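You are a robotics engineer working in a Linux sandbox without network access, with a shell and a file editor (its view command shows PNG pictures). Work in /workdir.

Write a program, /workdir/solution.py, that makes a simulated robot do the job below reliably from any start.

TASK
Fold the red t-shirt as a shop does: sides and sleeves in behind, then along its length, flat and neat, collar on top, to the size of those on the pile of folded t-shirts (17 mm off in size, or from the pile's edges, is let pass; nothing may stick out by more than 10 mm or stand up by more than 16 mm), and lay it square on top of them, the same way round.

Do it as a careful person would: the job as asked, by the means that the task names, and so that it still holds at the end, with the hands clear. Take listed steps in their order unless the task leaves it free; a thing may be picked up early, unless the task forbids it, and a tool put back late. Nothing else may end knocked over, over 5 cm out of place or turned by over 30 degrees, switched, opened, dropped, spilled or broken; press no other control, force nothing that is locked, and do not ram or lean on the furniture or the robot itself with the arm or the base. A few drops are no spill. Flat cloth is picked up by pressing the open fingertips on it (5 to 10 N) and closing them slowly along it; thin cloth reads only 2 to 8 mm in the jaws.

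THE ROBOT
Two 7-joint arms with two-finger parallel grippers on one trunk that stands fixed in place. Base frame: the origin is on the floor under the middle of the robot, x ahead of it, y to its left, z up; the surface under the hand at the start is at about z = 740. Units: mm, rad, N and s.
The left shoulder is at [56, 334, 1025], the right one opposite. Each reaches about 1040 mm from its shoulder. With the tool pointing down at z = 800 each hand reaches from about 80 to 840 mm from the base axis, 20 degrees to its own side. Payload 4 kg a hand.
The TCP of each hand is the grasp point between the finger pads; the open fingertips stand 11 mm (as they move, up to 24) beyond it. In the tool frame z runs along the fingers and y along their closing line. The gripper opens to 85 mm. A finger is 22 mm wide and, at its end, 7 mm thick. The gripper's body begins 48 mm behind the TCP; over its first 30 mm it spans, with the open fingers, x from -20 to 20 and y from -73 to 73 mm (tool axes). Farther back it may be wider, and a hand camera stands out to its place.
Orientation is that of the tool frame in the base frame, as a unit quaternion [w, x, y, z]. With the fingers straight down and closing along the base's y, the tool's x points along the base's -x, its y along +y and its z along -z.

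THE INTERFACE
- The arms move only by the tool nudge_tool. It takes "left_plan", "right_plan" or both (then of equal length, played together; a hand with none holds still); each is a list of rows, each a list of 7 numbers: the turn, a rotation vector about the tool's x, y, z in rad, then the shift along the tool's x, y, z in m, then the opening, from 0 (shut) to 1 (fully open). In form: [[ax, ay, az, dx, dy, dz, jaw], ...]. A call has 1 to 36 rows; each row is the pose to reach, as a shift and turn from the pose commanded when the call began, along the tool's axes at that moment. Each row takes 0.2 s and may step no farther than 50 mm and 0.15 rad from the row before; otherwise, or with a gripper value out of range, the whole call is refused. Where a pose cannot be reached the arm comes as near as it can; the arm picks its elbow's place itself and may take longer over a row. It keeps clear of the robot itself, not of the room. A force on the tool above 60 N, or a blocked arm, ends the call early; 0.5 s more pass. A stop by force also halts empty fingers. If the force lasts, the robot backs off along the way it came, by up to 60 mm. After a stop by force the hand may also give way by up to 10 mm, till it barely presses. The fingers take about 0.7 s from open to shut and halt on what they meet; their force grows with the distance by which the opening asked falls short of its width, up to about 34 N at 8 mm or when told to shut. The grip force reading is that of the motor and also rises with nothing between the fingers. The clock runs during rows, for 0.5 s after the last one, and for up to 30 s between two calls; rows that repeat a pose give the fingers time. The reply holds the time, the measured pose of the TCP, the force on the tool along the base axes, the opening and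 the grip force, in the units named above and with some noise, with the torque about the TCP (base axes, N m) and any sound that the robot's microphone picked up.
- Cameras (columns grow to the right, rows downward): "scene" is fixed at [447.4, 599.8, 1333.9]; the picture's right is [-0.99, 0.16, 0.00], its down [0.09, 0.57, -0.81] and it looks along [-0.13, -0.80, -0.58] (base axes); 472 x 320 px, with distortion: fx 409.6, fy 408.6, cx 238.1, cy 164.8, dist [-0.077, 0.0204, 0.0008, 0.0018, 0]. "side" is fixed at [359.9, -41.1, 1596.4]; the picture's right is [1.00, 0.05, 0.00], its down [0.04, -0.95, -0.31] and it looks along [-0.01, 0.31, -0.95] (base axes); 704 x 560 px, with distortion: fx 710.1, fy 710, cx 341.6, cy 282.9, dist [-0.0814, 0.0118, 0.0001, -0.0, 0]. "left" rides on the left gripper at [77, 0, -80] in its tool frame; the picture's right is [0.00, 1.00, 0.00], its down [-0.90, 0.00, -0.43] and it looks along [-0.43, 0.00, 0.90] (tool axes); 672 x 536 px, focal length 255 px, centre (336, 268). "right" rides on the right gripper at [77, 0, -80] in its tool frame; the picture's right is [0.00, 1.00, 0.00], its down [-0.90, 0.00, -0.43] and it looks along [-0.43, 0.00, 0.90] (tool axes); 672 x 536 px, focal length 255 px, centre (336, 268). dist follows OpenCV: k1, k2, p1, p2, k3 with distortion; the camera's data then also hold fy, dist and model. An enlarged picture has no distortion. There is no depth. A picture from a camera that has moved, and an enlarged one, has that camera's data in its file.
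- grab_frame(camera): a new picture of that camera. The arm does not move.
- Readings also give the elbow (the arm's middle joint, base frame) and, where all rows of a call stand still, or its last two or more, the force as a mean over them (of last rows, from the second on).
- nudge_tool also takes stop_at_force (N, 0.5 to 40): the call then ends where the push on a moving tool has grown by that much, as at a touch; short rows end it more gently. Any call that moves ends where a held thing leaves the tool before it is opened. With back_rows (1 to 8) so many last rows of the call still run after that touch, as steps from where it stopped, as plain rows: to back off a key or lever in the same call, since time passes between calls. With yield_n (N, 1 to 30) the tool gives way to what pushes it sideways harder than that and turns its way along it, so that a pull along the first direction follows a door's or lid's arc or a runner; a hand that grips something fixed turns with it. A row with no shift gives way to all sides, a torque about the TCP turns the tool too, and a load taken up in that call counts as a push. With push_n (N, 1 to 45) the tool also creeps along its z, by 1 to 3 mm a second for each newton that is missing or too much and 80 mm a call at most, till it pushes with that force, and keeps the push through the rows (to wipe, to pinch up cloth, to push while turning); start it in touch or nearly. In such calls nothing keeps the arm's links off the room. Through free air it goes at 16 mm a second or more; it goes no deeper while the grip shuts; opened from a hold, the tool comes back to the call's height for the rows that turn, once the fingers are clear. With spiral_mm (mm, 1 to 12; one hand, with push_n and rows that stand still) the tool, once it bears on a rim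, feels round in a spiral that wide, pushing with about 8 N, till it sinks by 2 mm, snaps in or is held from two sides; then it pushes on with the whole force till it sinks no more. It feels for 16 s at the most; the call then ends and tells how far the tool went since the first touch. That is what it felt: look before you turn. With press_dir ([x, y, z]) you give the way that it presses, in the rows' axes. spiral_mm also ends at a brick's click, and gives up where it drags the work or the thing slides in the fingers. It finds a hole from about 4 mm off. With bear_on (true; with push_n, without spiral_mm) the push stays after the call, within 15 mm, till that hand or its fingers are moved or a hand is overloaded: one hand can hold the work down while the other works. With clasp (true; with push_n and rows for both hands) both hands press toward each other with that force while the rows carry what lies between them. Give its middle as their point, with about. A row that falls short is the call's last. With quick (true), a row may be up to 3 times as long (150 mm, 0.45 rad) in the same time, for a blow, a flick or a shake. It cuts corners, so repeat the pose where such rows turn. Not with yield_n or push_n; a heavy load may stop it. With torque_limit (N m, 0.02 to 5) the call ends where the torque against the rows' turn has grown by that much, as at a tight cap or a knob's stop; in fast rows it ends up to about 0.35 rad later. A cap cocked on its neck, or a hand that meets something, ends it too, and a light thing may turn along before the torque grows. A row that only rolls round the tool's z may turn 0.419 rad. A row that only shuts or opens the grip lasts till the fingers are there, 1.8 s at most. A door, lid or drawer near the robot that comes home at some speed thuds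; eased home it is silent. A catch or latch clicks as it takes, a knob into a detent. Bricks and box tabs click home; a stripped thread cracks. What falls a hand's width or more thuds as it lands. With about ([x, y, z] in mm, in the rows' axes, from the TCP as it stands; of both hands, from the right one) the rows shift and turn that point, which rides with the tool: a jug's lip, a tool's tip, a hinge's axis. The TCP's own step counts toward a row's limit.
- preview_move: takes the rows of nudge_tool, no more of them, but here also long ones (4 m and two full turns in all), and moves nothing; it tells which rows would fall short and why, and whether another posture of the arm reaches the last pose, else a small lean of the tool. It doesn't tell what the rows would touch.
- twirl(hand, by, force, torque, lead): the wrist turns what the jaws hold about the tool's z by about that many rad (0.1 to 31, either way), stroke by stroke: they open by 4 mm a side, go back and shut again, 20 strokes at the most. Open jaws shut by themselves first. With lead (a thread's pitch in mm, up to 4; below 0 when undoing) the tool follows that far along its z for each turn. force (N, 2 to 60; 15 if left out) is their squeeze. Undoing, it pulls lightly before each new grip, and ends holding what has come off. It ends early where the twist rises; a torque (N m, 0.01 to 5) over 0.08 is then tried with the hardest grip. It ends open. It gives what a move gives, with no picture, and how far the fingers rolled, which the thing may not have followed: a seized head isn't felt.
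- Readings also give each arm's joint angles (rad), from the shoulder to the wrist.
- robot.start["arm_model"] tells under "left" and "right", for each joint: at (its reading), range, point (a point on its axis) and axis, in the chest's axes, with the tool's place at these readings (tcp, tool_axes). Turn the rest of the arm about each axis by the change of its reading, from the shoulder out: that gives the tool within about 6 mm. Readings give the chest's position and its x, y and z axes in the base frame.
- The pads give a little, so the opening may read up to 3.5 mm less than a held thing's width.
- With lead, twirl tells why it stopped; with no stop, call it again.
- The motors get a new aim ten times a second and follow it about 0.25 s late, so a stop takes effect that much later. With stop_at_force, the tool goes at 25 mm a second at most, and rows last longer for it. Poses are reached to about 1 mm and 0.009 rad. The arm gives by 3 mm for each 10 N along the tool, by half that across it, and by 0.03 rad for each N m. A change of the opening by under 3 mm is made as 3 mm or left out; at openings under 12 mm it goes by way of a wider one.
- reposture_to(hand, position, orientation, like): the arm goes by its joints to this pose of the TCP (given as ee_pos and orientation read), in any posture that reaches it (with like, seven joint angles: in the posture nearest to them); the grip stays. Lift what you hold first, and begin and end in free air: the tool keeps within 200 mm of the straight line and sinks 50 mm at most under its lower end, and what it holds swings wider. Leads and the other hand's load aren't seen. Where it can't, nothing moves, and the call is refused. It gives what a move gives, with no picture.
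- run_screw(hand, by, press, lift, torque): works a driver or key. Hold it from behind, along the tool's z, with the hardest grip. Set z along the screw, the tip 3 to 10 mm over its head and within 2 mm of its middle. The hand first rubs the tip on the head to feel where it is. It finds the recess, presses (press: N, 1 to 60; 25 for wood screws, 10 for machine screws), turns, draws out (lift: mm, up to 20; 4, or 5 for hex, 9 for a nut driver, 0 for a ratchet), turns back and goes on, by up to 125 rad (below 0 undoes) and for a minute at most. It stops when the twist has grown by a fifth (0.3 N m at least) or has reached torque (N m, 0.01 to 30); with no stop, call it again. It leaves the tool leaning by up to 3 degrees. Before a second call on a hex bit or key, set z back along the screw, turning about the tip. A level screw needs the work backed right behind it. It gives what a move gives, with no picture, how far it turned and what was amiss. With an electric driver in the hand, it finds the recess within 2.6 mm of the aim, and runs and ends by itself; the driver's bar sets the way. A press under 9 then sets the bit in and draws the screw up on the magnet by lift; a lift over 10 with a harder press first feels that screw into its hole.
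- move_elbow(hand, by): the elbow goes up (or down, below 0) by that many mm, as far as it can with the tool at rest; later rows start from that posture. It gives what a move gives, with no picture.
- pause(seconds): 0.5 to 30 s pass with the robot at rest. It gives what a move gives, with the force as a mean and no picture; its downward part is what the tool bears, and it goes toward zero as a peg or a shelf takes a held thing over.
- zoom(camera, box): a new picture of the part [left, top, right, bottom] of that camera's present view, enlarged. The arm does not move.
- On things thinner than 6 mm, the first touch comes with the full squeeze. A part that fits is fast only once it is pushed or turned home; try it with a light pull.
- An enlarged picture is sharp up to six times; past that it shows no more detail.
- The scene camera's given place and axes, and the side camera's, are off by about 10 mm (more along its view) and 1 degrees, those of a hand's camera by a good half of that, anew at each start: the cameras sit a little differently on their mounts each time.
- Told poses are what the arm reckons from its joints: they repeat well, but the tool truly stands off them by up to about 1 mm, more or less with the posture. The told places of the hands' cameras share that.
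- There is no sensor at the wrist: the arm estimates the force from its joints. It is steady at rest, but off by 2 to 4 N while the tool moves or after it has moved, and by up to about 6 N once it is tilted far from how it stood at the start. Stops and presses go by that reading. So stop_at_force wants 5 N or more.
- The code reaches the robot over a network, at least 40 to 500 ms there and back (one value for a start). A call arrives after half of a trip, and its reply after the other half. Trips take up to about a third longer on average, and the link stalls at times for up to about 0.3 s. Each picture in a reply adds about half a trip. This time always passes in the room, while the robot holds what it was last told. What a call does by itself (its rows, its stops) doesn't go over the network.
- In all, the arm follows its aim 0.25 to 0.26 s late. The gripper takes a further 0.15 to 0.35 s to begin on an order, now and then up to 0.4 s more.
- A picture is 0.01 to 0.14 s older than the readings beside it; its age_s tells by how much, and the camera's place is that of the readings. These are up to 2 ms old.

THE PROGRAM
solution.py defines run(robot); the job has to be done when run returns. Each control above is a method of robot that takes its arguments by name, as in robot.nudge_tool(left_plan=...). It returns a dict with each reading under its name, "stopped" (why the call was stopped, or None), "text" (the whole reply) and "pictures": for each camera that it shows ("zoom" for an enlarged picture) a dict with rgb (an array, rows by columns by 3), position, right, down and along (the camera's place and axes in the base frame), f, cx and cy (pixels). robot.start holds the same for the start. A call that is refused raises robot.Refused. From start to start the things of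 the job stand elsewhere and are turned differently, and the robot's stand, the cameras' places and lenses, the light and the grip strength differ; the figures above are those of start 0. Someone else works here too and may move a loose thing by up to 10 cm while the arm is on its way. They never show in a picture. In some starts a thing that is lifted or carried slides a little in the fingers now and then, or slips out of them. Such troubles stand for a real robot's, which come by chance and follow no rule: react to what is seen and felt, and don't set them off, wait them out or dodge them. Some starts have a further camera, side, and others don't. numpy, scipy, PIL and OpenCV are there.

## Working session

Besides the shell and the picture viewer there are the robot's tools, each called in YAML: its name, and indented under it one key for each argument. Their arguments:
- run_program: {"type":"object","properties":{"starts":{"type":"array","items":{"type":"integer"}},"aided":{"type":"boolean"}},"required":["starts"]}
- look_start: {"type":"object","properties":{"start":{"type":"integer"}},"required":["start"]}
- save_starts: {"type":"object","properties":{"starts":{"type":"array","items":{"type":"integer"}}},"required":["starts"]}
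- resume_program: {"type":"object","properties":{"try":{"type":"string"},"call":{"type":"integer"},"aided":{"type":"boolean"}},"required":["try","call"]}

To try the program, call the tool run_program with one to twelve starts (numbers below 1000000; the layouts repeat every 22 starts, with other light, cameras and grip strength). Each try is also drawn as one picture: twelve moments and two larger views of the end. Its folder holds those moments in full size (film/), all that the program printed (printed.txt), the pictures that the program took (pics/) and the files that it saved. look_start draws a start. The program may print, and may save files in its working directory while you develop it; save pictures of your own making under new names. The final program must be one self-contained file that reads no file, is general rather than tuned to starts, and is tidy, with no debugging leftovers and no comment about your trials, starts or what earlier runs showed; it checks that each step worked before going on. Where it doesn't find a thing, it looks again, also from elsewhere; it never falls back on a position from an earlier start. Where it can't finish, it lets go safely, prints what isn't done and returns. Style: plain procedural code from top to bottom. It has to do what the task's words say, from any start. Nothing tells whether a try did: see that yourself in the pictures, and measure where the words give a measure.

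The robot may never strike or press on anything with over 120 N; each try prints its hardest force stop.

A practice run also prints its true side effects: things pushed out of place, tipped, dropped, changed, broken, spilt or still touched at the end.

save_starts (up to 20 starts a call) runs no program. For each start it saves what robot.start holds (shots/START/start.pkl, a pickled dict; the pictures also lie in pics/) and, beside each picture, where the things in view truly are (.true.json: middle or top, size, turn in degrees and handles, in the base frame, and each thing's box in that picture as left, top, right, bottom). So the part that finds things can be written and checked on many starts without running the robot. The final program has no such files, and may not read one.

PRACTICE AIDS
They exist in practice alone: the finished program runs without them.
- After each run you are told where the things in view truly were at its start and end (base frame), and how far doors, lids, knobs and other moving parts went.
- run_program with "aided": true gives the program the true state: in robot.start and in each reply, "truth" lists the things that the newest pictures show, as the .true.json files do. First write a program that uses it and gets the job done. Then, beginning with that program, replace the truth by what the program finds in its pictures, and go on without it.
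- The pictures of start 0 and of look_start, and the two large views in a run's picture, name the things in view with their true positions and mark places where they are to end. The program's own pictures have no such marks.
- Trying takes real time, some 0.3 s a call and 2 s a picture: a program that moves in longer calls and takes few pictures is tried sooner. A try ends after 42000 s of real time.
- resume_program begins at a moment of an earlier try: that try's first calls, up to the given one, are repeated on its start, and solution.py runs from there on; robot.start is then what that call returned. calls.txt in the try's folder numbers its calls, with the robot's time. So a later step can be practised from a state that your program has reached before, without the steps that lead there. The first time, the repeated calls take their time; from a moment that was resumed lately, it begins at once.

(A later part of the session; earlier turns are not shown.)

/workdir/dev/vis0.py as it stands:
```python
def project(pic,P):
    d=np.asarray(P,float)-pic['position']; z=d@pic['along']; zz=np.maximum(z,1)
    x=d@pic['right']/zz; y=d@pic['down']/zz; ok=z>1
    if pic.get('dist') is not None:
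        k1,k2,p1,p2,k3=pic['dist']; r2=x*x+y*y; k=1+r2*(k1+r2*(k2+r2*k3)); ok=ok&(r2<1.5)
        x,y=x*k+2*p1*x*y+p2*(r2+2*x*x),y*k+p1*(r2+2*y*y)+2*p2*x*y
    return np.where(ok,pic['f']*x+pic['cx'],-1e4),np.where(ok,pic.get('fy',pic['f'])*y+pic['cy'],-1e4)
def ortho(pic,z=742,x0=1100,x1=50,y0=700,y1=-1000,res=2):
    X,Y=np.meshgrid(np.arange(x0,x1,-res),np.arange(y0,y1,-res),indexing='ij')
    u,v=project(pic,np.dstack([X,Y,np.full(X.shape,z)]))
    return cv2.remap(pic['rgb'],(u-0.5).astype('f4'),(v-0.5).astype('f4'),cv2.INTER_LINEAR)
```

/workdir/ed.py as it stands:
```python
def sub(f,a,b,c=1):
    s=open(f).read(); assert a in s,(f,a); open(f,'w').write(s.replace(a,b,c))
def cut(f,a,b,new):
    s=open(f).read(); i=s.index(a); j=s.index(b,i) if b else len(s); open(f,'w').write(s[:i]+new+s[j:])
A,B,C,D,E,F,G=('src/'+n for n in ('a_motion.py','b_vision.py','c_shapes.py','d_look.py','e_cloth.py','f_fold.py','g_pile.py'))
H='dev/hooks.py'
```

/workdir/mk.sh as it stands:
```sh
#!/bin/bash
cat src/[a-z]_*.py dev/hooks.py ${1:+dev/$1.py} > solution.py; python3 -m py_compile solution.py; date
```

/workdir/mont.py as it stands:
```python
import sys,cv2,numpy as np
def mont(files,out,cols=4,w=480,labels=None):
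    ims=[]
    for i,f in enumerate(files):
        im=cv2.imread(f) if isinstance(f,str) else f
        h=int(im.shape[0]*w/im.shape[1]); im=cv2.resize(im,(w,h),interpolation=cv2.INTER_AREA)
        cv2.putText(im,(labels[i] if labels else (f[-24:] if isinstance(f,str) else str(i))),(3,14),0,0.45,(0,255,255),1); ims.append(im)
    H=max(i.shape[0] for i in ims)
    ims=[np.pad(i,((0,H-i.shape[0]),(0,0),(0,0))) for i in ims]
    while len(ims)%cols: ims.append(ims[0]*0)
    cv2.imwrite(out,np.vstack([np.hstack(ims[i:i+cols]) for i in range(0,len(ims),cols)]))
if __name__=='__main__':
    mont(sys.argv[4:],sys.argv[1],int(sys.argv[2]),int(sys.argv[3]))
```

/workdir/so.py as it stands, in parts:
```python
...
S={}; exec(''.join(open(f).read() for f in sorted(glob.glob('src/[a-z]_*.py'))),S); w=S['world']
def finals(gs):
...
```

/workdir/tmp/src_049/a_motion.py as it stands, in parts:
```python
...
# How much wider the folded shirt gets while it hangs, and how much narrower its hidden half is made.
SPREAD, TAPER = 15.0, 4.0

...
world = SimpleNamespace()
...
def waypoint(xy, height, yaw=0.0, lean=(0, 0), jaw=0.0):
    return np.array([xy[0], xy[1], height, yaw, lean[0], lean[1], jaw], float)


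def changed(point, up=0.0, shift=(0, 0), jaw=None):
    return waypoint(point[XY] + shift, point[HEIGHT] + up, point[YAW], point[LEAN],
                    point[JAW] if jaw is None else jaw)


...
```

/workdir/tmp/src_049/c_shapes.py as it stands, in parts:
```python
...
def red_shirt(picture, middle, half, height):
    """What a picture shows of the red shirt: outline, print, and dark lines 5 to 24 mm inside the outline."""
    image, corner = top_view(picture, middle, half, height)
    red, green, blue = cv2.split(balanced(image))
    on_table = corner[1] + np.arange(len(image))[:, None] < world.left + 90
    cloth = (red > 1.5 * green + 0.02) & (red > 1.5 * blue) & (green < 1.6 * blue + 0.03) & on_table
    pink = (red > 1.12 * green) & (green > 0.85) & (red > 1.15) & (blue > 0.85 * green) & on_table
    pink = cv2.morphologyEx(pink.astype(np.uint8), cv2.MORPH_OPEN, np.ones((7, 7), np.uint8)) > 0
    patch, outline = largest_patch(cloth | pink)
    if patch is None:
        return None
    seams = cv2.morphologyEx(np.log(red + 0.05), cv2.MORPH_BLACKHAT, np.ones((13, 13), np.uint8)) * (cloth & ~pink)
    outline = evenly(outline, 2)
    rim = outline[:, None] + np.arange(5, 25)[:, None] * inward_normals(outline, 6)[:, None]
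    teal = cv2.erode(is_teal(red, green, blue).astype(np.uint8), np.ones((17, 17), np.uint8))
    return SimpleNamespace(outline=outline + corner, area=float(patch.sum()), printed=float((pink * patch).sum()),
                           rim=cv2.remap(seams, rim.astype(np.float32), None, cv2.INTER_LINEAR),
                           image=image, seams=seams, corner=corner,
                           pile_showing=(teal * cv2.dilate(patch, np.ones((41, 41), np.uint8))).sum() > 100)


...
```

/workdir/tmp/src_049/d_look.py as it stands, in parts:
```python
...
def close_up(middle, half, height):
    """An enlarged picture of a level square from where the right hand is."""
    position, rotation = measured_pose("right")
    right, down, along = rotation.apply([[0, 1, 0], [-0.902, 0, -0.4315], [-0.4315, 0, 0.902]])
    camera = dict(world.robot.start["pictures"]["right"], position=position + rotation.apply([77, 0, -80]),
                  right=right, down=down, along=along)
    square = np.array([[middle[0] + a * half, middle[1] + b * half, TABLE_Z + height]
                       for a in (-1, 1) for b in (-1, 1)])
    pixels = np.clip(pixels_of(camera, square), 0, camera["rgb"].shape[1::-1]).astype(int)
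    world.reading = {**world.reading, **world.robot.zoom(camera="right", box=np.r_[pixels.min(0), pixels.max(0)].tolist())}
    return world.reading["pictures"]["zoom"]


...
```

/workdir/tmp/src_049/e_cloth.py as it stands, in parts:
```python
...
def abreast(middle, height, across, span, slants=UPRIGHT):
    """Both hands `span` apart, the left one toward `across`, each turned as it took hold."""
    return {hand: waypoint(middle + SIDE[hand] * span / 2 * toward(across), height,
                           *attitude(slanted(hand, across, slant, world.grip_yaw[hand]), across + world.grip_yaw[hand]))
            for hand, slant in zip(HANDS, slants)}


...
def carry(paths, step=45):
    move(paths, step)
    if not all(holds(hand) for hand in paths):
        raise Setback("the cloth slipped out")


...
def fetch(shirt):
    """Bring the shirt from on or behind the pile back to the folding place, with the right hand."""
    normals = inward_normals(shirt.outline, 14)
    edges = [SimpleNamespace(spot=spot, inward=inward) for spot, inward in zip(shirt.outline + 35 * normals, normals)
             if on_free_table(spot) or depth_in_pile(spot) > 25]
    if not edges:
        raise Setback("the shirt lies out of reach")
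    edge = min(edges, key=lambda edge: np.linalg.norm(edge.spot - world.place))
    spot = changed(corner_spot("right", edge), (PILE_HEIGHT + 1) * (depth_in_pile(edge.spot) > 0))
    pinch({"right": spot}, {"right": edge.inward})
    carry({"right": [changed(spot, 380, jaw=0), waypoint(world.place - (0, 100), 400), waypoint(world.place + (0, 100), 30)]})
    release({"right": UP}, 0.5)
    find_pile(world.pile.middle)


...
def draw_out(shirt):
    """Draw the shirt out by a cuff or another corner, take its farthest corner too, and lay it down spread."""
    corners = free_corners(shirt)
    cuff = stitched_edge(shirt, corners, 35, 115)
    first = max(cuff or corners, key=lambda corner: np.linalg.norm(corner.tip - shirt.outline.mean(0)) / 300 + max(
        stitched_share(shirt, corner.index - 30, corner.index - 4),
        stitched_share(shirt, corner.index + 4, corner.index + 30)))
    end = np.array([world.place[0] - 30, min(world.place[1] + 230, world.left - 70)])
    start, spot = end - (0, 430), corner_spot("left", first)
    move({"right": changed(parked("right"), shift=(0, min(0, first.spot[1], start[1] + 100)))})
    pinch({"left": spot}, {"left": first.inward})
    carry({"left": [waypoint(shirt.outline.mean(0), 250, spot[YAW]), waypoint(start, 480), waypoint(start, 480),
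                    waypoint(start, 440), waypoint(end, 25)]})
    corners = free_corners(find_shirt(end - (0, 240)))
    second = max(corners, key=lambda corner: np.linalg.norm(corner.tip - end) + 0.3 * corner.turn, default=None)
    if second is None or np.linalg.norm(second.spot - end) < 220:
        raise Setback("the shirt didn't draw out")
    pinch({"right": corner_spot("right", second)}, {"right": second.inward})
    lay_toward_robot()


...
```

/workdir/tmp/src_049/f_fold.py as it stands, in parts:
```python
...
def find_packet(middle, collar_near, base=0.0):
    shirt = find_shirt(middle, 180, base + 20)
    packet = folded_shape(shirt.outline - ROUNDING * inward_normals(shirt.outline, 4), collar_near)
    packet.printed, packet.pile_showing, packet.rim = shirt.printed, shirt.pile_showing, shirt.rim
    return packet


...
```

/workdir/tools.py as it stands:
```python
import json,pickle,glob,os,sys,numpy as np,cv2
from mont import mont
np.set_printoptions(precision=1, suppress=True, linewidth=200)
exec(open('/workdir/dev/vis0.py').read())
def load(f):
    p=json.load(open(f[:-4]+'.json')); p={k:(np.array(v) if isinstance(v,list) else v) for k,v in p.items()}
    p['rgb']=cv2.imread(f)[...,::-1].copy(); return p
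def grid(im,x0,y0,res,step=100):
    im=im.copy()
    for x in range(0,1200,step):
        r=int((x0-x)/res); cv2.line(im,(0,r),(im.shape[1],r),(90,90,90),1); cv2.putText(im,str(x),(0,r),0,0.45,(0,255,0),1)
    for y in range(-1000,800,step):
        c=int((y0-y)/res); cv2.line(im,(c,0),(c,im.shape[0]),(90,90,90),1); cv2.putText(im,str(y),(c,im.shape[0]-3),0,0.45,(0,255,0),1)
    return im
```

```bash
cd /workdir && cat src/f_*.py src/g_*.py; cat so.py sm.py
```

```text
# ---------------------------------------------------------------- folding

def fold_over(travels, way, end_heights, end_leans):
    """Swing the pinched edge over in an arc, each hand by its travel, its fingers trailing at the end."""
    paths = {}
    for hand, travel, height, end_lean in zip(HANDS, travels, end_heights, end_leans):
        start = world.at[hand]
        askew = start[YAW] - nearest_turn(heading(way) + 90, start[YAW], 180)
        paths[hand] = [waypoint(start[XY] + travel * (1 - np.cos(np.pi * share)) / 2 * way,
                                start[HEIGHT] + 0.36 * travel * np.sin(np.pi * share) + height * share,
                                start[YAW] - 2 * askew * share, start[LEAN] - end_lean * share ** 0.5 * way)
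                       for share in (*np.linspace(0, 1, 13)[1:], 1)]
    carry(paths)


def fold_side(shirt, sign, creases, beneath):
    """Fold a side with its sleeve onto the back.

    creases: how far out the fold lies at sleeve and hem; beneath: how much lies where the sleeve comes down."""
    inward = -sign * shirt.axes[1]
    levels = {"left": SLEEVE_LEVEL, "right": reach_at(shirt.local, 0, 1, sign * (BODY_HALF - 20)) - 20}
    spots, travels = {}, []
    for hand, crease in zip(HANDS, creases):
        out = reach_at(shirt.local, 1, sign, levels[hand], 3) - 11
        yaw = nearest_turn(shirt.angle, -90 * SIDE[hand], 180)
        spots[hand] = waypoint(shirt.origin + np.array([levels[hand], sign * out]) @ shirt.axes, 0, yaw, jaw=0.37)
        travels.append(2 * (out - crease - FOLD_ALLOWANCE))
    pinch(spots, dict.fromkeys(HANDS, inward))
    fold_over(travels, inward, (12 + beneath, 12), (35, 35))
    release({"left": [*inward, 0.25 + beneath / 50], "right": [*inward, 1.0]})


def find_strip(before):
    """The shirt with both sides folded in, placed by its middle line."""
    strip = find_shirt(world.place, 260, 8)
    local = (strip.outline - before.origin) @ before.axes.T
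    levels = np.arange(50, 391, 20)
    sides = np.array([[reach_at(local, 1, sign, level) for level in levels] for sign in (1, -1)])
    world.log("sides", sides[:, ::2].round(), sides.sum(0)[::2].round())
    if abs(sides.sum(0) + SPREAD - world.pile.size[1]).max() > 28:
        raise Setback("the sides aren't folded to the pile's width")
    slope, offset = np.polyfit(levels, (sides[0] - sides[1]) / 2, 1)
    strip.origin, strip.angle = before.origin + offset * before.axes[1], before.angle + np.degrees(slope)
    strip.axes = frame(strip.angle)
    strip.local = (strip.outline - strip.origin) @ strip.axes.T
    return strip


def fold_sides(shirt):
    """Fold both sides in, the second to the pile's width from the first; gives the strip."""
    widths = world.pile.size[1] - SPREAD - np.array([0, TAPER])
    fold_side(shirt, 1, widths / 2 - 1, 0)
    shirt = flat_pose(find_shirt(world.place, 280, 6), shirt.angle + np.arange(-12, 13, 3))
    first = np.array([reach_at(shirt.local, 1, 1, level) for level in (SLEEVE_LEVEL, SHIRT_LENGTH - 30)])
    world.log("first", first)
    if abs(first - widths / 2).max() > 21:
        raise Setback("the first side isn't folded straight")
    fold_side(shirt, -1, widths - first, 14)
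    strip = find_strip(shirt)
    pat(strip.origin + [[110, 45], [110, 0], [110, -45], [150, -30], [150, 30]] @ strip.axes, strip.angle + 90, 0)
    return find_strip(strip)


def find_packet(middle, collar_near, base=0.0):
    shirt = find_shirt(middle, 180, base + 20)
    packet = folded_shape(shirt.outline - ROUNDING * inward_normals(shirt.outline, 4), collar_near)
    packet.printed, packet.pile_showing, packet.rim = shirt.printed, shirt.pile_showing, shirt.rim
    return packet


def pat(spots, yaw, base):
    """Press the folded shirt down with the right hand's fingertips at each of these spots."""
    path = []
    for xy in spots:
        low = waypoint(xy, base + 5, yaw, jaw=0.3)
        path += [changed(low, 44), changed(low, 10), low, changed(low, 20), changed(low, 44)]
    move({"right": changed(path[0], 60)})
    move({"right": path})


def pinch_end(outline, axes, **bite):
    """Pinch all layers at the two corners of the end that the first axis points to."""
    local = outline @ axes.T
    level = local[:, 0].max() - 35
    outs = [sign * (reach_at(local, 1, sign, level) - 17) for sign in (1, -1)]
    spots = np.array([[reach_at(local, 0, 1, out, 4) - 13, out] for out in outs]) @ axes
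    pinch_edge(*spots, -axes[0], -2, [(-7, 6), (-7, 15)], **bite)


def fold_length(strip):
    """Fold the hem up over the sleeves; gives the packet, which still lies face down."""
    way, collar = strip.axes[0], strip.local[:, 0].min()
    pinch_end(strip.outline, strip.axes, gather=4, thickness=2.7)
    levels = np.array([(world.at[hand][XY] - strip.origin) @ way for hand in HANDS]) - collar
    travels = 2 * (levels - world.pile.size[0]) - LENGTH_ALLOWANCE
    fold_over(travels, -way, (22, 22), (25, 0))
    release(dict.fromkeys(HANDS, [*-way, 0.9]), 0.42)
    packet = find_packet(strip.origin + 115 * way, heading(-way))
    if abs(packet.size + (LENGTH_ALLOWANCE, SPREAD / 2) - world.pile.size).max() > 20:
        raise Setback("the hem isn't folded up to the pile's size")
    return packet


# ---------------------------------------------------------------- laying it on the pile

def descent_onto(middle, span=150):
    """The hands' way down onto a pile lying there, slanted as the left one's reach demands, or None."""
    across, path = world.pile.angle + 90, []
    slants = [(forward, inward) for forward in range(3, 58, 3) for inward in range(6, 67, 3)]
    for ahead, height, wanted in DESCENT:
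        xy = middle + np.array([ahead, 4]) @ world.pile.axes
        tip = np.array([*(xy + (span / 2 - 5) * toward(across)), TABLE_Z + PILE_HEIGHT + height])
        wanted = min(wanted, (xy[0] - 380) / 3)
        slants.sort(key=lambda slant: np.hypot((slant[0] - wanted) / 2, slant[1]))
        slant = next((slant for slant in slants
                      if reachable("left", tip, slanted("left", across, slant, 0).apply(FINGERS))), None)
        if slant is None:
            return None
        path.append((xy, PILE_HEIGHT + height + max(slant) / 10, across, span,
                     [slant, (slant[0], max(6, 22 - slant[1]))]))
    return path


def slide_pile(middle, shift):
    """Slide the pile sideways, the open right hand against its lowest shirt."""
    sign = np.sign(shift @ world.pile.axes[1])
    inward = sign * world.pile.axes[1]
    touch = waypoint(middle - (world.pile.size[1] / 2 + 5) * shift / max(shift @ inward, 0.85 * np.linalg.norm(shift)),
                     -2, world.pile.angle - 90 * sign, 25 * inward, 1.0)
    before, there = changed(touch, shift=-30 * inward), changed(touch, shift=shift)
    move({"right": [changed(before, 130), before, touch, there, changed(there, 20, -30 * inward)]},
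         [45, 20, 10, 12, 20])


def carry_packet(packet):
    """Hang the packet up by its fold, and lay it on the pile on its other face, the collar trailing."""
    pile = world.pile
    pinch_end(packet.outline, -packet.axes, gather=7, thickness=4.5)
    middle, across, span = held_pair()
    descent = descent_onto(pile.middle, span)
    if descent is None:
        raise Setback("the pile lies out of the left hand's reach")
    world.log("slants", [d[4][0] for d in descent])
    start, height, final, *_ = descent[0]
    aside = np.array([middle[0], middle[1] - 80])
    path = [abreast(xy, height - below, across + (final - across) * share, span, [(0, 6), (0, 12)])
            for xy, below, share in ((middle, 190, 0), ((middle + aside) / 2, 110, 0.1), (aside, 40, 0.3), (aside, 0, 0.6))]
    path = [{hand: parted(hand, point) for hand, point in pair.items()} for pair in path]
    carry(both(path + [abreast(*stage) for stage in 3 * descent[:1] + descent]), 30)
    release({hand: -measured_pose(hand)[1].apply(FINGERS) for hand in HANDS}, 0.42)


def bump_on(packet):
    """The spot where the packet on the pile stands up from the rest of its top, or None."""
    pictures = []
    for aside in (70, -70):
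        move({"right": viewpoint(packet.middle + (-40, aside), 330, 0, 15)})
        pictures.append(close_up(packet.middle, 160, PILE_HEIGHT + 20))
    heights, corner = relief(pictures, packet.middle, 150, PILE_HEIGHT - 10)
    inner = cv2.fillPoly(np.zeros_like(heights), [(packet.outline - corner).astype(np.int32)], 1)
    heights = cv2.erode(heights * inner, np.ones((13, 13), np.uint8))
    world.log("relief", np.count_nonzero(heights), np.median(heights[heights > 0]) - 10, int(heights.max()) - 10)
    if np.count_nonzero(heights) < 5000 or heights.max() - np.median(heights[heights > 0]) < 13:
        return None
    return corner + cv2.minMaxLoc(cv2.blur(heights, (15, 15)))[3]


def tuck(sign, inset):
    """Push one side of the packet on the pile in under itself, to `inset` within the pile's edge."""
    pile, path = world.pile, []
    outward = sign * pile.axes[1]
    for ahead in (-40, -10, 20, 50, 80):
        xy = pile.middle + ahead * pile.axes[0] + (pile.size[1] / 2 - inset + FINGER) * outward
        inside = waypoint(xy, PILE_HEIGHT + 3, pile.angle)
        outside = changed(inside, shift=50 * outward)
        path += [outside, inside, inside, outside]
    move({"right": changed(path[0], 80)})
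    move({"right": path + [changed(path[-1], 70)]}, 26)


def fault_of(packet):
    """What is amiss with the packet on the pile as seen from above, or None."""
    pile = world.pile
    if packet.printed < 2500:
        return "its front isn't on top"
    if abs(packet.size - pile.size).max() > 14:
        return f"it measures {packet.size.round()} mm, the pile {pile.size.round()}"
    edges = (packet.outline - pile.middle) @ pile.axes.T
    if abs(np.array([-edges.min(0), edges.max(0)]) - pile.size / 2).max() > 14 or packet.pile_showing:
        return "it doesn't lie square on the pile"
    for axis, sign in ((1, 1), (1, -1), (0, -1)):
        edge = np.median([reach_at(packet.local, axis, sign, at) for at in range(-70, 71, 10)])
        if packet.size[axis] / 2 - edge > 9:
            return "a part of it sticks out"
    beside_collar = (abs(packet.local[:, 1]) > 75) | (packet.local[:, 0] < 0)
    if cv2.blur(packet.rim, (1, 13))[beside_collar, 6:16].max() > 0.115:
        return "a lower layer shows beside the top one"
    return None


def settle():
    """Tuck the packet's sides in and pat it flat; gives what is still amiss with it, or None."""
    pile = world.pile
    packet = find_packet(pile.middle, pile.angle, PILE_HEIGHT)
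    if abs(packet.size - pile.size).max() > 48 or np.linalg.norm(packet.middle - pile.middle) > 30:
        return "it came apart on the way to the pile"
    grid = [[ahead, out * (-1) ** row] for row, ahead in enumerate((0, 40, 75, -45, -90)) for out in (-62, 0, 62)]
    for inset in (20, 24):
        tuck(1, inset)
        tuck(-1, inset)
        pat(pile.middle + grid @ pile.axes, pile.angle, PILE_HEIGHT)
        packet = find_packet(pile.middle, pile.angle, PILE_HEIGHT)
        if fault_of(packet) is None:
            break
    for _ in range(3):
        bump = bump_on(packet)
        if bump is None:
            return fault_of(packet)
        pat(bump + np.outer((0, -22, 22), pile.axes[0]), pile.angle, PILE_HEIGHT)
        packet = find_packet(pile.middle, pile.angle, PILE_HEIGHT)
    return "a part of it stands up"


def lay_on_pile(packet):
    """Lay the packet on the pile, sliding that nearer first if both hands can't reach it."""
    find_pile(world.pile.middle)
    pile = world.pile
    if descent_onto(pile.middle) is None:
        way = toward(pile.angle + 90 + np.clip(15 - pile.angle, -22, 22))
        shift = way * next((far for far in range(60, 400, 20) if descent_onto(pile.middle + (far - 50) * way)), 400)
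        world.pile_home = pile.middle if world.pile_home is None else world.pile_home
        slide_pile(pile.middle, shift)
        find_pile(pile.middle + shift)
    carry_packet(find_packet(packet.middle, packet.angle))


def slide_pile_home():
    """Slide the pile back to where it was found; it is seen by whichever shirt shows more."""
    def top_in(*view):
        tops = filter(None, (pile_in(*view), red_shirt(*view, PILE_HEIGHT)))
        return max(tops, key=lambda top: cv2.contourArea(top.outline.astype(np.float32)), default=None)

    middle = world.pile.middle
    for _ in range(3):
        slide_pile(middle, world.pile_home - middle)
        middle = find(top_in, world.pile_home, 180, PILE_HEIGHT, "the pile").outline.mean(0)
        if np.linalg.norm(middle - world.pile_home) < 35:
            return
    raise Setback("the pile isn't back in its place")


# ---------------------------------------------------------------- the job

def fold_and_stack():
    """Try the whole job a few times over; gives what was amiss the last time, or None."""
    for _ in range(ATTEMPTS):
        try:
            lay_on_pile(fold_length(fold_sides(spread_out())))
            fault = settle()
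        except (Setback, world.robot.Refused) as setback:
            fault = str(setback)
            let_go()
        if fault is None:
            break
        print("Not right yet:", fault)
    return fault


def run(robot):
    world.robot, world.reading = robot, robot.start
    world.at = {hand: measured_waypoint(hand, 0, 1.0) for hand in HANDS}
    world.correction, world.far, world.left, world.pile_home = np.zeros(6), np.inf, np.inf, None
    try:
        survey()
        fault = fold_and_stack()
        print(f"Not done: the red shirt isn't folded on the pile as it should be: {fault}" if fault
              else "The red shirt lies folded on the pile.")
        if world.pile_home is not None:
            slide_pile_home()
    except (Setback, robot.Refused) as setback:
        print("Not done:", setback)
    stand_back(HANDS)
# so.py GLOB... : top views of the last packet with its seam response
from tools import *
import re
S={}; exec(''.join(open(f).read() for f in sorted(glob.glob('src/[a-z]_*.py'))),S); w=S['world']
def finals(gs):
  for g in gs:
   for d in sorted(glob.glob('runs/'+g)):
    t=open(d+'/printed.txt').read(); WW=pickle.load(open(d+'/world.pkl','rb')); W=sorted(WW)
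    F=dict(zip(W,sorted(glob.glob(d+'/pics/*zoom.png'),key=lambda s:int(re.findall(r'\d+',s)[-1]))[-len(W):]))
    c=[int(x) for x in re.findall(r'\[(\d+) [^\]]*\]\s+find_packet[^\n]*vs true',t)]
    c=[x for x in c if not any(0<y-x<25 for y in c)]
    for x in c:
      vars(w).update(WW[x]); p=load(F[x])
      s=S['red_shirt'](p,w.pile.middle,165,62); S['find_shirt']=lambda *a:s
      yield d[5:].replace('_start',':')+':%d'%x,s,S['find_packet'](w.pile.middle,w.pile.angle,42)
if __name__=='__main__':
  ims=[];lab=[]
  for n,s,k in finals(sys.argv[1:]):
    v,u=np.mgrid[135:-135:-.7,125:-125:-.7]; m=(k.middle+np.dstack([v,u])@k.axes-s.corner).astype(np.float32)
    ims+= [cv2.remap(s.image,m,None,1)[...,::-1].copy(),cv2.cvtColor(np.clip(cv2.remap(s.seams,m,None,1)*1000,0,255).astype(np.uint8),cv2.COLOR_GRAY2BGR)]; lab+=[n,str(getattr(k,'showing',''))]
  mont(ims,'tmp/m.jpg',8,240,lab)
# sm.py RUNGLOB : one-line step summary per try
import sys,glob,re
for d in sorted(glob.glob('runs/'+sys.argv[1]),key=lambda s:int(re.findall(r'\d+',s)[-1])):
    o=[]; top=''
    for l in open(d+'/printed.txt'):
        l=l.strip(); m=re.match(r'\[(\d+) (\d+)s r(\d+)\]\s+(.*)',l); c,t=(m[1],m[4]) if m else ('',l)
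        t=re.sub(r'(\d)\.\d+',r'\1',t).replace(', ',',')
        k=t.split(' ')[0]
        if not t: continue
        if k=='survey': o.append('L%s v%s'%(t.split()[2],t.split()[4]))
        elif k in('draw_out','spread_by_tip','lay_by_hem','lay_by_shoulders','lay_by_sleeves','turn_over'): o.append({'draw_out':'D','spread_by_tip':'T','lay_by_hem':'H','lay_by_shoulders':'s','lay_by_sleeves':'S','turn_over':'X'}[k]+c)
        elif k=='NOTE': o.append('!meet' if 'other arm' in t else '!block' if 'blocked' in t else '!left' if 'left the' in t or 'leaves' in t else '!'+t[7:70])
        elif k=='truth': top=re.search(r'top (\d+)',t)[1]
        elif k=='first': o.append('first'+c+t[6:])
        elif k=='sides': w=eval(t[6:].replace('] [','],['));o=[x for i,x in enumerate(o) if i<len(o)-1 or x[:5]!='strip'];o.append('strip%s %d/%d/%d'%(c,w[1][1],w[1][4],w[1][-1]))
        elif k=='find_packet': p=t.split(' '); o=[x for i,x in enumerate(o) if i<len(o)-1 or x[0]!='P' or ('vs' in x)!=(len(p)>8)]; o.append('P%s%s^%s'%(c,p[3],top)+(' w'+p[5]+' vs'+''.join(p[9:]) if len(p)>8 else ''))
        elif k in('pinch','edges_in_place','camera_correction','find_pile','fold_length','lay_on_pile','slants') and 'failed' not in t: pass
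        elif l.startswith(('File','~','^','Traceback','try:','fault =','lay_on_pile(','step =','if r and','Not done: the red')): pass
        else: o.append('<'+t[:int(sys.argv[2]) if len(sys.argv)>2 else 60].replace('Taking hold anew: ','')+'>')
    oo=[x for i,x in enumerate(o) if i==0 or x.lower()!=o[i-1].lower()]
    print(d.split('start')[-1]+':',' '.join(oo)[:1100])
```

```bash
cd /workdir && cat > tmp/e.py <<'EOF'
from ed import *
sub(C,'''"""What a picture shows of the red shirt: outline, print, and dark lines 5 to 24 mm inside the outline."""''',
'''"""What a picture shows of the red shirt: outline, print, and dark lines; rim has those along the outline."""''')
sub(C,'''    seams = cv2.morphologyEx(np.log(red + 0.05), cv2.MORPH_BLACKHAT, np.ones((13, 13), np.uint8)) * (cloth & ~pink)
''','''    lines = cv2.morphologyEx(np.log(red + 0.05), cv2.MORPH_BLACKHAT, np.ones((13, 13), np.uint8))
''')
sub(C,'''                           rim=cv2.remap(seams, rim.astype(np.float32), None, cv2.INTER_LINEAR),
                           image=image, seams=seams, corner=corner,
''','''                           lines=lines, corner=corner,
                           rim=cv2.remap(lines * (cloth & ~pink), rim.astype(np.float32), None, cv2.INTER_LINEAR),
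''')
sub(F,'''def find_packet(middle, collar_near, base=0.0):
''','''def find_packet(middle, collar_near, base=0.0):
    """The shape of the folded shirt, with the dark lines along its rim and on the middle of its face."""
''')
sub(F,'''shirt.pile_showing, shirt.rim
''','''shirt.pile_showing, shirt.rim
    face = packet.middle + np.dstack(np.mgrid[-90:91, -60:61]) @ packet.axes - shirt.corner
    packet.face = cv2.remap(shirt.lines, face.astype(np.float32), None, cv2.INTER_LINEAR)
''')
sub(G,'''        return "a lower layer shows beside the top one"
''','''        return "a lower layer shows beside the top one"
    if cv2.blur(np.minimum(packet.face, 0.1), (3, 101))[50:-50].max() > 0.072:
        return "a pleat runs down its front"
''')
sub(A,'SPREAD, TAPER = 15.0, 4.0','SPREAD, TAPER = 18.0, 4.0')
sub(G,'for inset in (20, 24):','for inset in (17, 21):')
sub('so.py',"s=S['red_shirt'](p,w.pile.middle,165,62);","s=S['red_shirt'](p,w.pile.middle,165,62); s.image=S['top_view'](p,w.pile.middle,165,62)[0]; s.seams=s.lines;")
EOF
python3 tmp/e.py; cat > tmp/e2.py <<'EOF'
from so import *
for n,s,k in finals(['049*']):
    print(n,round(float(cv2.blur(np.minimum(k.face,.1),(3,101))[50:-50].max()),3),S['fault_of'](k),k.size.round())
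EOF
python3 tmp/e2.py; ls runs/049_start155/pics | wc -l; grep -n "rim\|printed" dry.py
```

```text
049:104:97 0.044 None [229. 195.]
049:113:86 0.049 None [228. 185.]
049:118:88 0.048 None [238. 191.]
049:138:87 0.046 None [228. 191.]
049:143:84 0.044 None [230. 189.]
049:147:83 0.048 None [236. 191.]
049:152:90 0.047 None [231. 188.]
049:154:87 0.051 None [229. 198.]
049:155:105 0.098 a pleat runs down its front [234. 187.]
049:156:84 0.048 None [228. 188.]
049:158:89 0.049 None [238. 192.]
049:168:97 0.04 None [234. 190.]
54
35:def shape(m,a): p=S['folded_shape'](S['evenly'](m+box@S['frame'](a),2),a); p.printed=4000; p.rim=np.zeros((len(p.local),20)); p.pile_showing=False; return p
```

```bash
cd /workdir && sed -i 's/p.pile_showing=False; return p/p.pile_showing=False; p.face=np.zeros((181,121)); return p/' dry.py && cat > clean.sh <<'EOF'
#!/bin/bash
cat src/[a-z]_*.py | grep -v '^ *world\.log(\|^ *world\.dbg' > solution.py; python3 -m py_compile solution.py; python3 -m pyflakes solution.py 2>/dev/null; wc -l solution.py; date
EOF
chmod +x clean.sh; ./mk.sh; timeout 550 python3 dry.py 0 1 14 2>&1 | tail -20; ./clean.sh; python3 - <<'EOF'
import re,collections
s=open('/workdir/solution.py').read()
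c=collections.Counter(re.findall(r'[A-Za-z_]\w*',s))
import ast
t=ast.parse(s)
names=[n.name for n in ast.walk(t) if isinstance(n,ast.FunctionDef)]+[n.id for n in ast.walk(t) if isinstance(n,ast.Name) and isinstance(n.ctx,ast.Store)]
print([n for n in set(names) if c[n]<2])
print([(i,len(l)) for i,l in enumerate(s.split('\n'),1) if len(l)>120])
print(sorted(set(re.findall(r'world\.(\w+)',s))))
for f in ast.walk(t):
    if isinstance(f,ast.FunctionDef):
        st={n.id for n in ast.walk(f) if isinstance(n,ast.Name) and isinstance(n.ctx,ast.Store)}|{a.arg for a in f.args.args}
        ld={n.id for n in ast.walk(f) if isinstance(n,ast.Name) and isinstance(n.ctx,ast.Load)}
        if st-ld-{'_'}: print(f.name,st-ld)
EOF
```

```text
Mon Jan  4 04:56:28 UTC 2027
0 [530 105] [[(30, 12), (24, 12), (12, 6), (21, 6), (24, 6)], None] {'look_down': (127, 14, 39, [619, 366, 923], [386, 303, 933])} {'look_down': 165, 'turn_over': 148, 'carry_packet': 165}
1 [585 105] [[(21, 63), (15, 63), (12, 51), (21, 45), (18, 42)], None] {} {'look_down': 165, 'turn_over': 143, 'carry_packet': 165}
14 [ 530. -154.] [('slide', array([ 15., 280.])), [(57, 30), (57, 24), (42, 6), (21, 6), (18, 6)], None, ('slide', array([ -15., -280.]))] {} {'look_down': 165, 'turn_over': 151, 'carry_packet': 159}
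1210 solution.py
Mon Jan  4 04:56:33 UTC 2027
[]
[(543, 123), (768, 126), (1074, 124)]
['at', 'correction', 'far', 'grip_yaw', 'last_held', 'left', 'near', 'pile', 'pile_home', 'place', 'reading', 'robot']
carry_packet {'_', 'start'}
```

```bash
cd /workdir && cat > tmp/e.py <<'EOF'
from ed import *
sub(D,'''    world.reading = {**world.reading, **world.robot.zoom(camera="right", box=np.r_[pixels.min(0), pixels.max(0)].tolist())}
''','''    box = np.r_[pixels.min(0), pixels.max(0)].tolist()
    world.reading = {**world.reading, **world.robot.zoom(camera="right", box=box)}
''')
sub(E,'''    carry({"right": [changed(spot, 380, jaw=0), waypoint(world.place - (0, 100), 400), waypoint(world.place + (0, 100), 30)]})
''','''    carry({"right": [changed(spot, 380, jaw=0), waypoint(world.place - (0, 100), 400),
                     waypoint(world.place + (0, 100), 30)]})
''')
sub(G,'''    start, height, final, *_ = descent[0]
    aside = np.array([middle[0], middle[1] - 80])
    path = [abreast(xy, height - below, across + (final - across) * share, span, [(0, 6), (0, 12)])
            for xy, below, share in ((middle, 190, 0), ((middle + aside) / 2, 110, 0.1), (aside, 40, 0.3), (aside, 0, 0.6))]
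''','''    height, final = descent[0][1:3]
    path = [abreast(middle - (0, aside), height - below, across + (final - across) * share, span, [(0, 6), (0, 12)])
            for aside, below, share in ((0, 190, 0), (40, 110, 0.1), (80, 40, 0.3), (80, 0, 0.6))]
''')
sub(E,'''+ 0.3 * corner.turn, default=None)
    if second is None or np.linalg''','''+ 0.3 * corner.turn)
    if np.linalg''')
EOF
python3 tmp/e.py; ./mk.sh; timeout 550 python3 dry.py 1 2>&1 | tail; ./clean.sh; cp -r src tmp/src_050; python3 -c "print([(s,s%22) for s in range(440,452)])"
```

```text
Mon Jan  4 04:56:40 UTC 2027
1 [585 105] [[(21, 63), (15, 63), (12, 51), (21, 45), (18, 42)], None] {} {'look_down': 165, 'turn_over': 143, 'carry_packet': 165}
1211 solution.py
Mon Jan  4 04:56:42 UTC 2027
[(440, 0), (441, 1), (442, 2), (443, 3), (444, 4), (445, 5), (446, 6), (447, 7), (448, 8), (449, 9), (450, 10), (451, 11)]
```

run_program:
  starts: [440,441,442,443,444,445,446,447,448,449,450,451]
  aided: false

```text
start 440: the program ran to its end; ended at 279 s after 99 calls; force stops 0; side effects: none; picture: runs/050_start440/film.png
truly, at the start (base frame, mm): red t-shirt middle [438.0, 69.0, 762.0], its own corners (two of the hem, then the upper outer ends) [[389.0, 51.0, 745.0], [405.0, 64.0, 742.0], [487.0, 21.0, 741.0], [338.0, 127.0, 741.0]], the middle of its top edge [475.0, 123.0, 742.0], 23% lying open; folded teal t-shirt middle [531.0, -301.0, 771.0], turned -65.0 degrees; folded yellow t-shirt middle [538.0, -295.0, 750.0], turned -68.0 degrees
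truly, at the end (base frame, mm): red t-shirt middle [519.0, -308.0, 793.0], its own corners (two of the hem, then the upper outer ends) [[588.0, -231.0, 791.0], [614.0, -314.0, 786.0], [577.0, -323.0, 791.0], [483.0, -274.0, 791.0]], the middle of its top edge [620.0, -252.0, 783.0], 28% lying open; folded teal t-shirt middle [531.0, -301.0, 771.0], turned -65.0 degrees; folded yellow t-shirt middle [538.0, -295.0, 750.0], turned -68.0 degrees
The red shirt lies folded on the pile.

start 441: the program ran to its end; ended at 314 s after 97 calls; force stops 0; side effects: none; picture: runs/050_start441/film.png
truly, at the start (base frame, mm): red t-shirt middle [601.0, -105.0, 762.0], its own corners (two of the hem, then the upper outer ends) [[549.0, -112.0, 745.0], [567.0, -103.0, 742.0], [639.0, -161.0, 741.0], [515.0, -28.0, 741.0]], the middle of its top edge [648.0, -60.0, 742.0], 23% lying open; folded teal t-shirt middle [638.0, -524.0, 771.0], turned -69.0 degrees; folded yellow t-shirt middle [646.0, -516.0, 750.0], turned -71.0 degrees
truly, at the end (base frame, mm): red t-shirt middle [626.0, -530.0, 793.0], its own corners (two of the hem, then the upper outer ends) [[683.0, -443.0, 785.0], [740.0, -553.0, 786.0], [664.0, -578.0, 796.0], [661.0, -529.0, 788.0]], the middle of its top edge [725.0, -485.0, 783.0], 28% lying open; folded teal t-shirt middle [638.0, -524.0, 771.0], turned -69.0 degrees; folded yellow t-shirt middle [646.0, -516.0, 750.0], turned -71.0 degrees
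The red shirt lies folded on the pile.

start 442: the program ran to its end; ended at 274 s after 94 calls; force stops 0; side effects: none; picture: runs/050_start442/film.png
truly, at the start (base frame, mm): red t-shirt middle [540.0, 145.0, 762.0], its own corners (two of the hem, then the upper outer ends) [[490.0, 130.0, 745.0], [507.0, 142.0, 742.0], [586.0, 95.0, 741.0], [443.0, 209.0, 741.0]], the middle of its top edge [580.0, 197.0, 742.0], 23% lying open; folded teal t-shirt middle [587.0, -322.0, 771.0], turned -92.0 degrees; folded yellow t-shirt middle [597.0, -321.0, 750.0], turned -95.0 degrees
truly, at the end (base frame, mm): red t-shirt middle [576.0, -318.0, 793.0], its own corners (two of the hem, then the upper outer ends) [[674.0, -284.0, 789.0], [662.0, -378.0, 789.0], [604.0, -372.0, 793.0], [599.0, -286.0, 791.0]], the middle of its top edge [694.0, -317.0, 783.0], 28% lying open; folded teal t-shirt middle [587.0, -322.0, 771.0], turned -92.0 degrees; folded yellow t-shirt middle [597.0, -321.0, 750.0], turned -95.0 degrees
The red shirt lies folded on the pile.

start 443: the program ran to its end; ended at 793 s after 234 calls; force stops 0; side effects: none; picture: runs/050_start443/film.png
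truly, at the start (base frame, mm): red t-shirt middle [553.0, 156.0, 762.0], its own corners (two of the hem, then the upper outer ends) [[501.0, 147.0, 745.0], [520.0, 157.0, 742.0], [593.0, 101.0, 741.0], [464.0, 231.0, 741.0]], the middle of its top edge [599.0, 203.0, 742.0], 23% lying open; folded teal t-shirt middle [441.0, -292.0, 771.0], turned -108.0 degrees; folded yellow t-shirt middle [451.0, -291.0, 750.0], turned -110.0 degrees
truly, at the end (base frame, mm): red t-shirt middle [424.0, -290.0, 794.0], its own corners (two of the hem, then the upper outer ends) [[516.0, -279.0, 786.0], [470.0, -360.0, 783.0], [437.0, -296.0, 789.0], [453.0, -317.0, 795.0]], the middle of its top edge [539.0, -323.0, 783.0], 30% lying open; folded teal t-shirt middle [441.0, -292.0, 771.0], turned -107.0 degrees; folded yellow t-shirt middle [451.0, -291.0, 750.0], turned -110.0 degrees
Not right yet: it measures [246. 191.] mm, the pile [229. 190.]
The red shirt lies folded on the pile.

start 444: the program ran to its end; ended at 1048 s after 336 calls; force stops 0; side effects: none; picture: runs/050_start444/film.png
truly, at the start (base frame, mm): red t-shirt middle [546.0, -129.0, 762.0], its own corners (two of the hem, then the upper outer ends) [[499.0, -152.0, 745.0], [514.0, -137.0, 742.0], [600.0, -171.0, 741.0], [440.0, -82.0, 741.0]], the middle of its top edge [577.0, -71.0, 742.0], 22% lying open; folded teal t-shirt middle [576.0, -537.0, 771.0], turned -62.0 degrees; folded yellow t-shirt middle [583.0, -532.0, 750.0], turned -65.0 degrees
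truly, at the end (base frame, mm): red t-shirt middle [552.0, -534.0, 793.0], its own corners (two of the hem, then the upper outer ends) [[604.0, -458.0, 784.0], [666.0, -531.0, 784.0], [607.0, -551.0, 795.0], [605.0, -540.0, 804.0]], the middle of its top edge [646.0, -467.0, 783.0], 29% lying open; folded teal t-shirt middle [565.0, -525.0, 771.0], turned -59.0 degrees; folded yellow t-shirt middle [578.0, -528.0, 750.0], turned -64.0 degrees
Not right yet: a part of it stands up
Not right yet: it measures [247. 200.] mm, the pile [232. 191.]
The red shirt lies folded on the pile.

start 445: the program ran to its end; ended at 317 s after 98 calls; force stops 0; side effects: none; picture: runs/050_start445/film.png
truly, at the start (base frame, mm): red t-shirt middle [610.0, 16.0, 762.0], its own corners (two of the hem, then the upper outer ends) [[560.0, 3.0, 745.0], [577.0, 14.0, 742.0], [655.0, -36.0, 741.0], [516.0, 83.0, 741.0]], the middle of its top edge [652.0, 66.0, 742.0], 23% lying open; folded teal t-shirt middle [540.0, -385.0, 771.0], turned -114.0 degrees; folded yellow t-shirt middle [549.0, -380.0, 750.0], turned -117.0 degrees
truly, at the end (base frame, mm): red t-shirt middle [534.0, -384.0, 793.0], its own corners (two of the hem, then the upper outer ends) [[640.0, -376.0, 789.0], [585.0, -488.0, 784.0], [537.0, -441.0, 791.0], [579.0, -380.0, 787.0]], the middle of its top edge [638.0, -426.0, 783.0], 29% lying open; folded teal t-shirt middle [540.0, -385.0, 771.0], turned -114.0 degrees; folded yellow t-shirt middle [549.0, -380.0, 750.0], turned -117.0 degrees
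The red shirt lies folded on the pile.

start 446: the program ran to its end; ended at 339 s after 108 calls; force stops 0; side effects: none; picture: runs/050_start446/film.png
truly, at the start (base frame, mm): red t-shirt middle [564.0, -197.0, 762.0], its own corners (two of the hem, then the upper outer ends) [[512.0, -196.0, 745.0], [532.0, -190.0, 742.0], [593.0, -259.0, 741.0], [491.0, -108.0, 741.0]], the middle of its top edge [618.0, -160.0, 742.0], 23% lying open; folded teal t-shirt middle [529.0, -536.0, 771.0], turned -76.0 degrees; folded yellow t-shirt middle [539.0, -524.0, 750.0], turned -79.0 degrees
truly, at the end (base frame, mm): red t-shirt middle [517.0, -539.0, 793.0], its own corners (two of the hem, then the upper outer ends) [[591.0, -468.0, 783.0], [602.0, -573.0, 784.0], [560.0, -581.0, 798.0], [561.0, -526.0, 789.0]], the middle of its top edge [626.0, -505.0, 783.0], 28% lying open; folded teal t-shirt middle [529.0, -536.0, 771.0], turned -76.0 degrees; folded yellow t-shirt middle [539.0, -524.0, 750.0], turned -79.0 degrees
The red shirt lies folded on the pile.

start 447: the program ran to its end; ended at 293 s after 98 calls; force stops 0; side effects: none; picture: runs/050_start447/film.png
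truly, at the start (base frame, mm): red t-shirt middle [580.0, 66.0, 762.0], its own corners (two of the hem, then the upper outer ends) [[528.0, 61.0, 745.0], [547.0, 69.0, 742.0], [615.0, 8.0, 741.0], [498.0, 147.0, 741.0]], the middle of its top edge [630.0, 109.0, 742.0], 23% lying open; folded teal t-shirt middle [638.0, -275.0, 771.0], turned -114.0 degrees; folded yellow t-shirt middle [647.0, -270.0, 750.0], turned -117.0 degrees
truly, at the end (base frame, mm): red t-shirt middle [634.0, -273.0, 794.0], its own corners (two of the hem, then the upper outer ends) [[730.0, -270.0, 786.0], [687.0, -352.0, 785.0], [658.0, -253.0, 797.0], [671.0, -284.0, 799.0]], the middle of its top edge [733.0, -333.0, 783.0], 29% lying open; folded teal t-shirt middle [638.0, -275.0, 771.0], turned -114.0 degrees; folded yellow t-shirt middle [647.0, -270.0, 750.0], turned -117.0 degrees
The red shirt lies folded on the pile.

start 448: the program ran to its end; ended at 294 s after 100 calls; force stops 0; side effects: none; picture: runs/050_start448/film.png
truly, at the start (base frame, mm): red t-shirt middle [477.0, -17.0, 762.0], its own corners (two of the hem, then the upper outer ends) [[427.0, -3.0, 745.0], [448.0, -2.0, 742.0], [489.0, -85.0, 741.0], [430.0, 88.0, 741.0]], the middle of its top edge [539.0, 4.0, 742.0], 23% lying open; folded teal t-shirt middle [386.0, -342.0, 771.0], turned -73.0 degrees; folded yellow t-shirt middle [395.0, -331.0, 750.0], turned -76.0 degrees
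truly, at the end (base frame, mm): red t-shirt middle [374.0, -345.0, 793.0], its own corners (two of the hem, then the upper outer ends) [[442.0, -276.0, 789.0], [476.0, -360.0, 784.0], [408.0, -383.0, 790.0], [382.0, -308.0, 791.0]], the middle of its top edge [481.0, -308.0, 783.0], 28% lying open; folded teal t-shirt middle [386.0, -342.0, 771.0], turned -73.0 degrees; folded yellow t-shirt middle [395.0, -331.0, 750.0], turned -76.0 degrees
The red shirt lies folded on the pile.

start 449: the program ran to its end; ended at 332 s after 108 calls; force stops 0; side effects: none; picture: runs/050_start449/film.png
truly, at the start (base frame, mm): red t-shirt middle [454.0, -148.0, 762.0], its own corners (two of the hem, then the upper outer ends) [[404.0, -134.0, 745.0], [425.0, -133.0, 742.0], [465.0, -216.0, 741.0], [408.0, -42.0, 741.0]], the middle of its top edge [516.0, -127.0, 742.0], 23% lying open; folded teal t-shirt middle [580.0, -483.0, 771.0], turned -110.0 degrees; folded yellow t-shirt middle [589.0, -480.0, 750.0], turned -113.0 degrees
truly, at the end (base frame, mm): red t-shirt middle [565.0, -469.0, 793.0], its own corners (two of the hem, then the upper outer ends) [[671.0, -460.0, 789.0], [638.0, -553.0, 792.0], [580.0, -515.0, 789.0], [609.0, -423.0, 793.0]], the middle of its top edge [669.0, -495.0, 783.0], 28% lying open; folded teal t-shirt middle [576.0, -472.0, 771.0], turned -107.0 degrees; folded yellow t-shirt middle [587.0, -476.0, 750.0], turned -107.0 degrees
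The red shirt lies folded on the pile.

start 450: the program ran to its end; ended at 311 s after 103 calls; force stops 0; side effects: none; picture: runs/050_start450/film.png
truly, at the start (base frame, mm): red t-shirt middle [552.0, -36.0, 762.0], its own corners (two of the hem, then the upper outer ends) [[507.0, -63.0, 745.0], [520.0, -48.0, 742.0], [609.0, -73.0, 741.0], [442.0, 1.0, 741.0]], the middle of its top edge [577.0, 24.0, 742.0], 23% lying open; folded teal t-shirt middle [449.0, -464.0, 771.0], turned -89.0 degrees; folded yellow t-shirt middle [459.0, -460.0, 750.0], turned -91.0 degrees
truly, at the end (base frame, mm): red t-shirt middle [437.0, -466.0, 794.0], its own corners (two of the hem, then the upper outer ends) [[525.0, -420.0, 785.0], [513.0, -502.0, 784.0], [450.0, -511.0, 793.0], [472.0, -422.0, 791.0]], the middle of its top edge [554.0, -455.0, 783.0], 28% lying open; folded teal t-shirt middle [449.0, -464.0, 771.0], turned -89.0 degrees; folded yellow t-shirt middle [459.0, -460.0, 750.0], turned -91.0 degrees
The red shirt lies folded on the pile.

start 451: the program ran to its end; ended at 287 s after 96 calls; force stops 0; side effects: none; picture: runs/050_start451/film.png
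truly, at the start (base frame, mm): red t-shirt middle [625.0, -94.0, 762.0], its own corners (two of the hem, then the upper outer ends) [[574.0, -109.0, 745.0], [592.0, -97.0, 742.0], [670.0, -145.0, 741.0], [529.0, -29.0, 741.0]], the middle of its top edge [666.0, -44.0, 742.0], 23% lying open; folded teal t-shirt middle [676.0, -420.0, 771.0], turned -68.0 degrees; folded yellow t-shirt middle [684.0, -412.0, 750.0], turned -71.0 degrees
truly, at the end (base frame, mm): red t-shirt middle [671.0, -424.0, 793.0], its own corners (two of the hem, then the upper outer ends) [[732.0, -350.0, 787.0], [773.0, -459.0, 788.0], [724.0, -436.0, 791.0], [685.0, -382.0, 791.0]], the middle of its top edge [775.0, -370.0, 783.0], 29% lying open; folded teal t-shirt middle [676.0, -420.0, 771.0], turned -68.0 degrees; folded yellow t-shirt middle [684.0, -412.0, 750.0], turned -71.0 degrees
The red shirt lies folded on the pile.
```

```bash
cd /workdir; cat tools.py; ls runs/050_start440 runs/050_start440/film; ls runs/050_start440/pics | tail -8; tail -5 runs/050_start440/calls.txt | cut -c1-200; cat runs/050_start440/printed.txt
```

```text
import json,pickle,glob,os,sys,numpy as np,cv2
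from mont import mont
np.set_printoptions(precision=1, suppress=True, linewidth=200)
exec(open('/workdir/dev/vis0.py').read())
def load(f):
    p=json.load(open(f[:-4]+'.json')); p={k:(np.array(v) if isinstance(v,list) else v) for k,v in p.items()}
    p['rgb']=cv2.imread(f)[...,::-1].copy(); return p
def grid(im,x0,y0,res,step=100):
    im=im.copy()
    for x in range(0,1200,step):
        r=int((x0-x)/res); cv2.line(im,(0,r),(im.shape[1],r),(90,90,90),1); cv2.putText(im,str(x),(0,r),0,0.45,(0,255,0),1)
    for y in range(-1000,800,step):
        c=int((y0-y)/res); cv2.line(im,(c,0),(c,im.shape[0]),(90,90,90),1); cv2.putText(im,str(y),(c,im.shape[0]-3),0,0.45,(0,255,0),1)
    return im
runs/050_start440:
calls.txt
film
film.png
pics
printed.txt
solution.py

runs/050_start440/film:
00_0s.png
01_22s.png
02_37s.png
03_57s.png
04_76s.png
05_104s.png
06_120s.png
07_144s.png
08_178s.png
09_212s.png
10_242s.png
11_279s.png
100_zoom.json
100_zoom.png
115_zoom.json
115_zoom.png
117_zoom.json
117_zoom.png
119_zoom.json
119_zoom.png
95 275.6 s nudge_tool
96 276.3 s nudge_tool
97 277.3 s nudge_tool
98 278.0 s nudge_tool
99 279.0 s nudge_tool
The red shirt lies folded on the pile.
```

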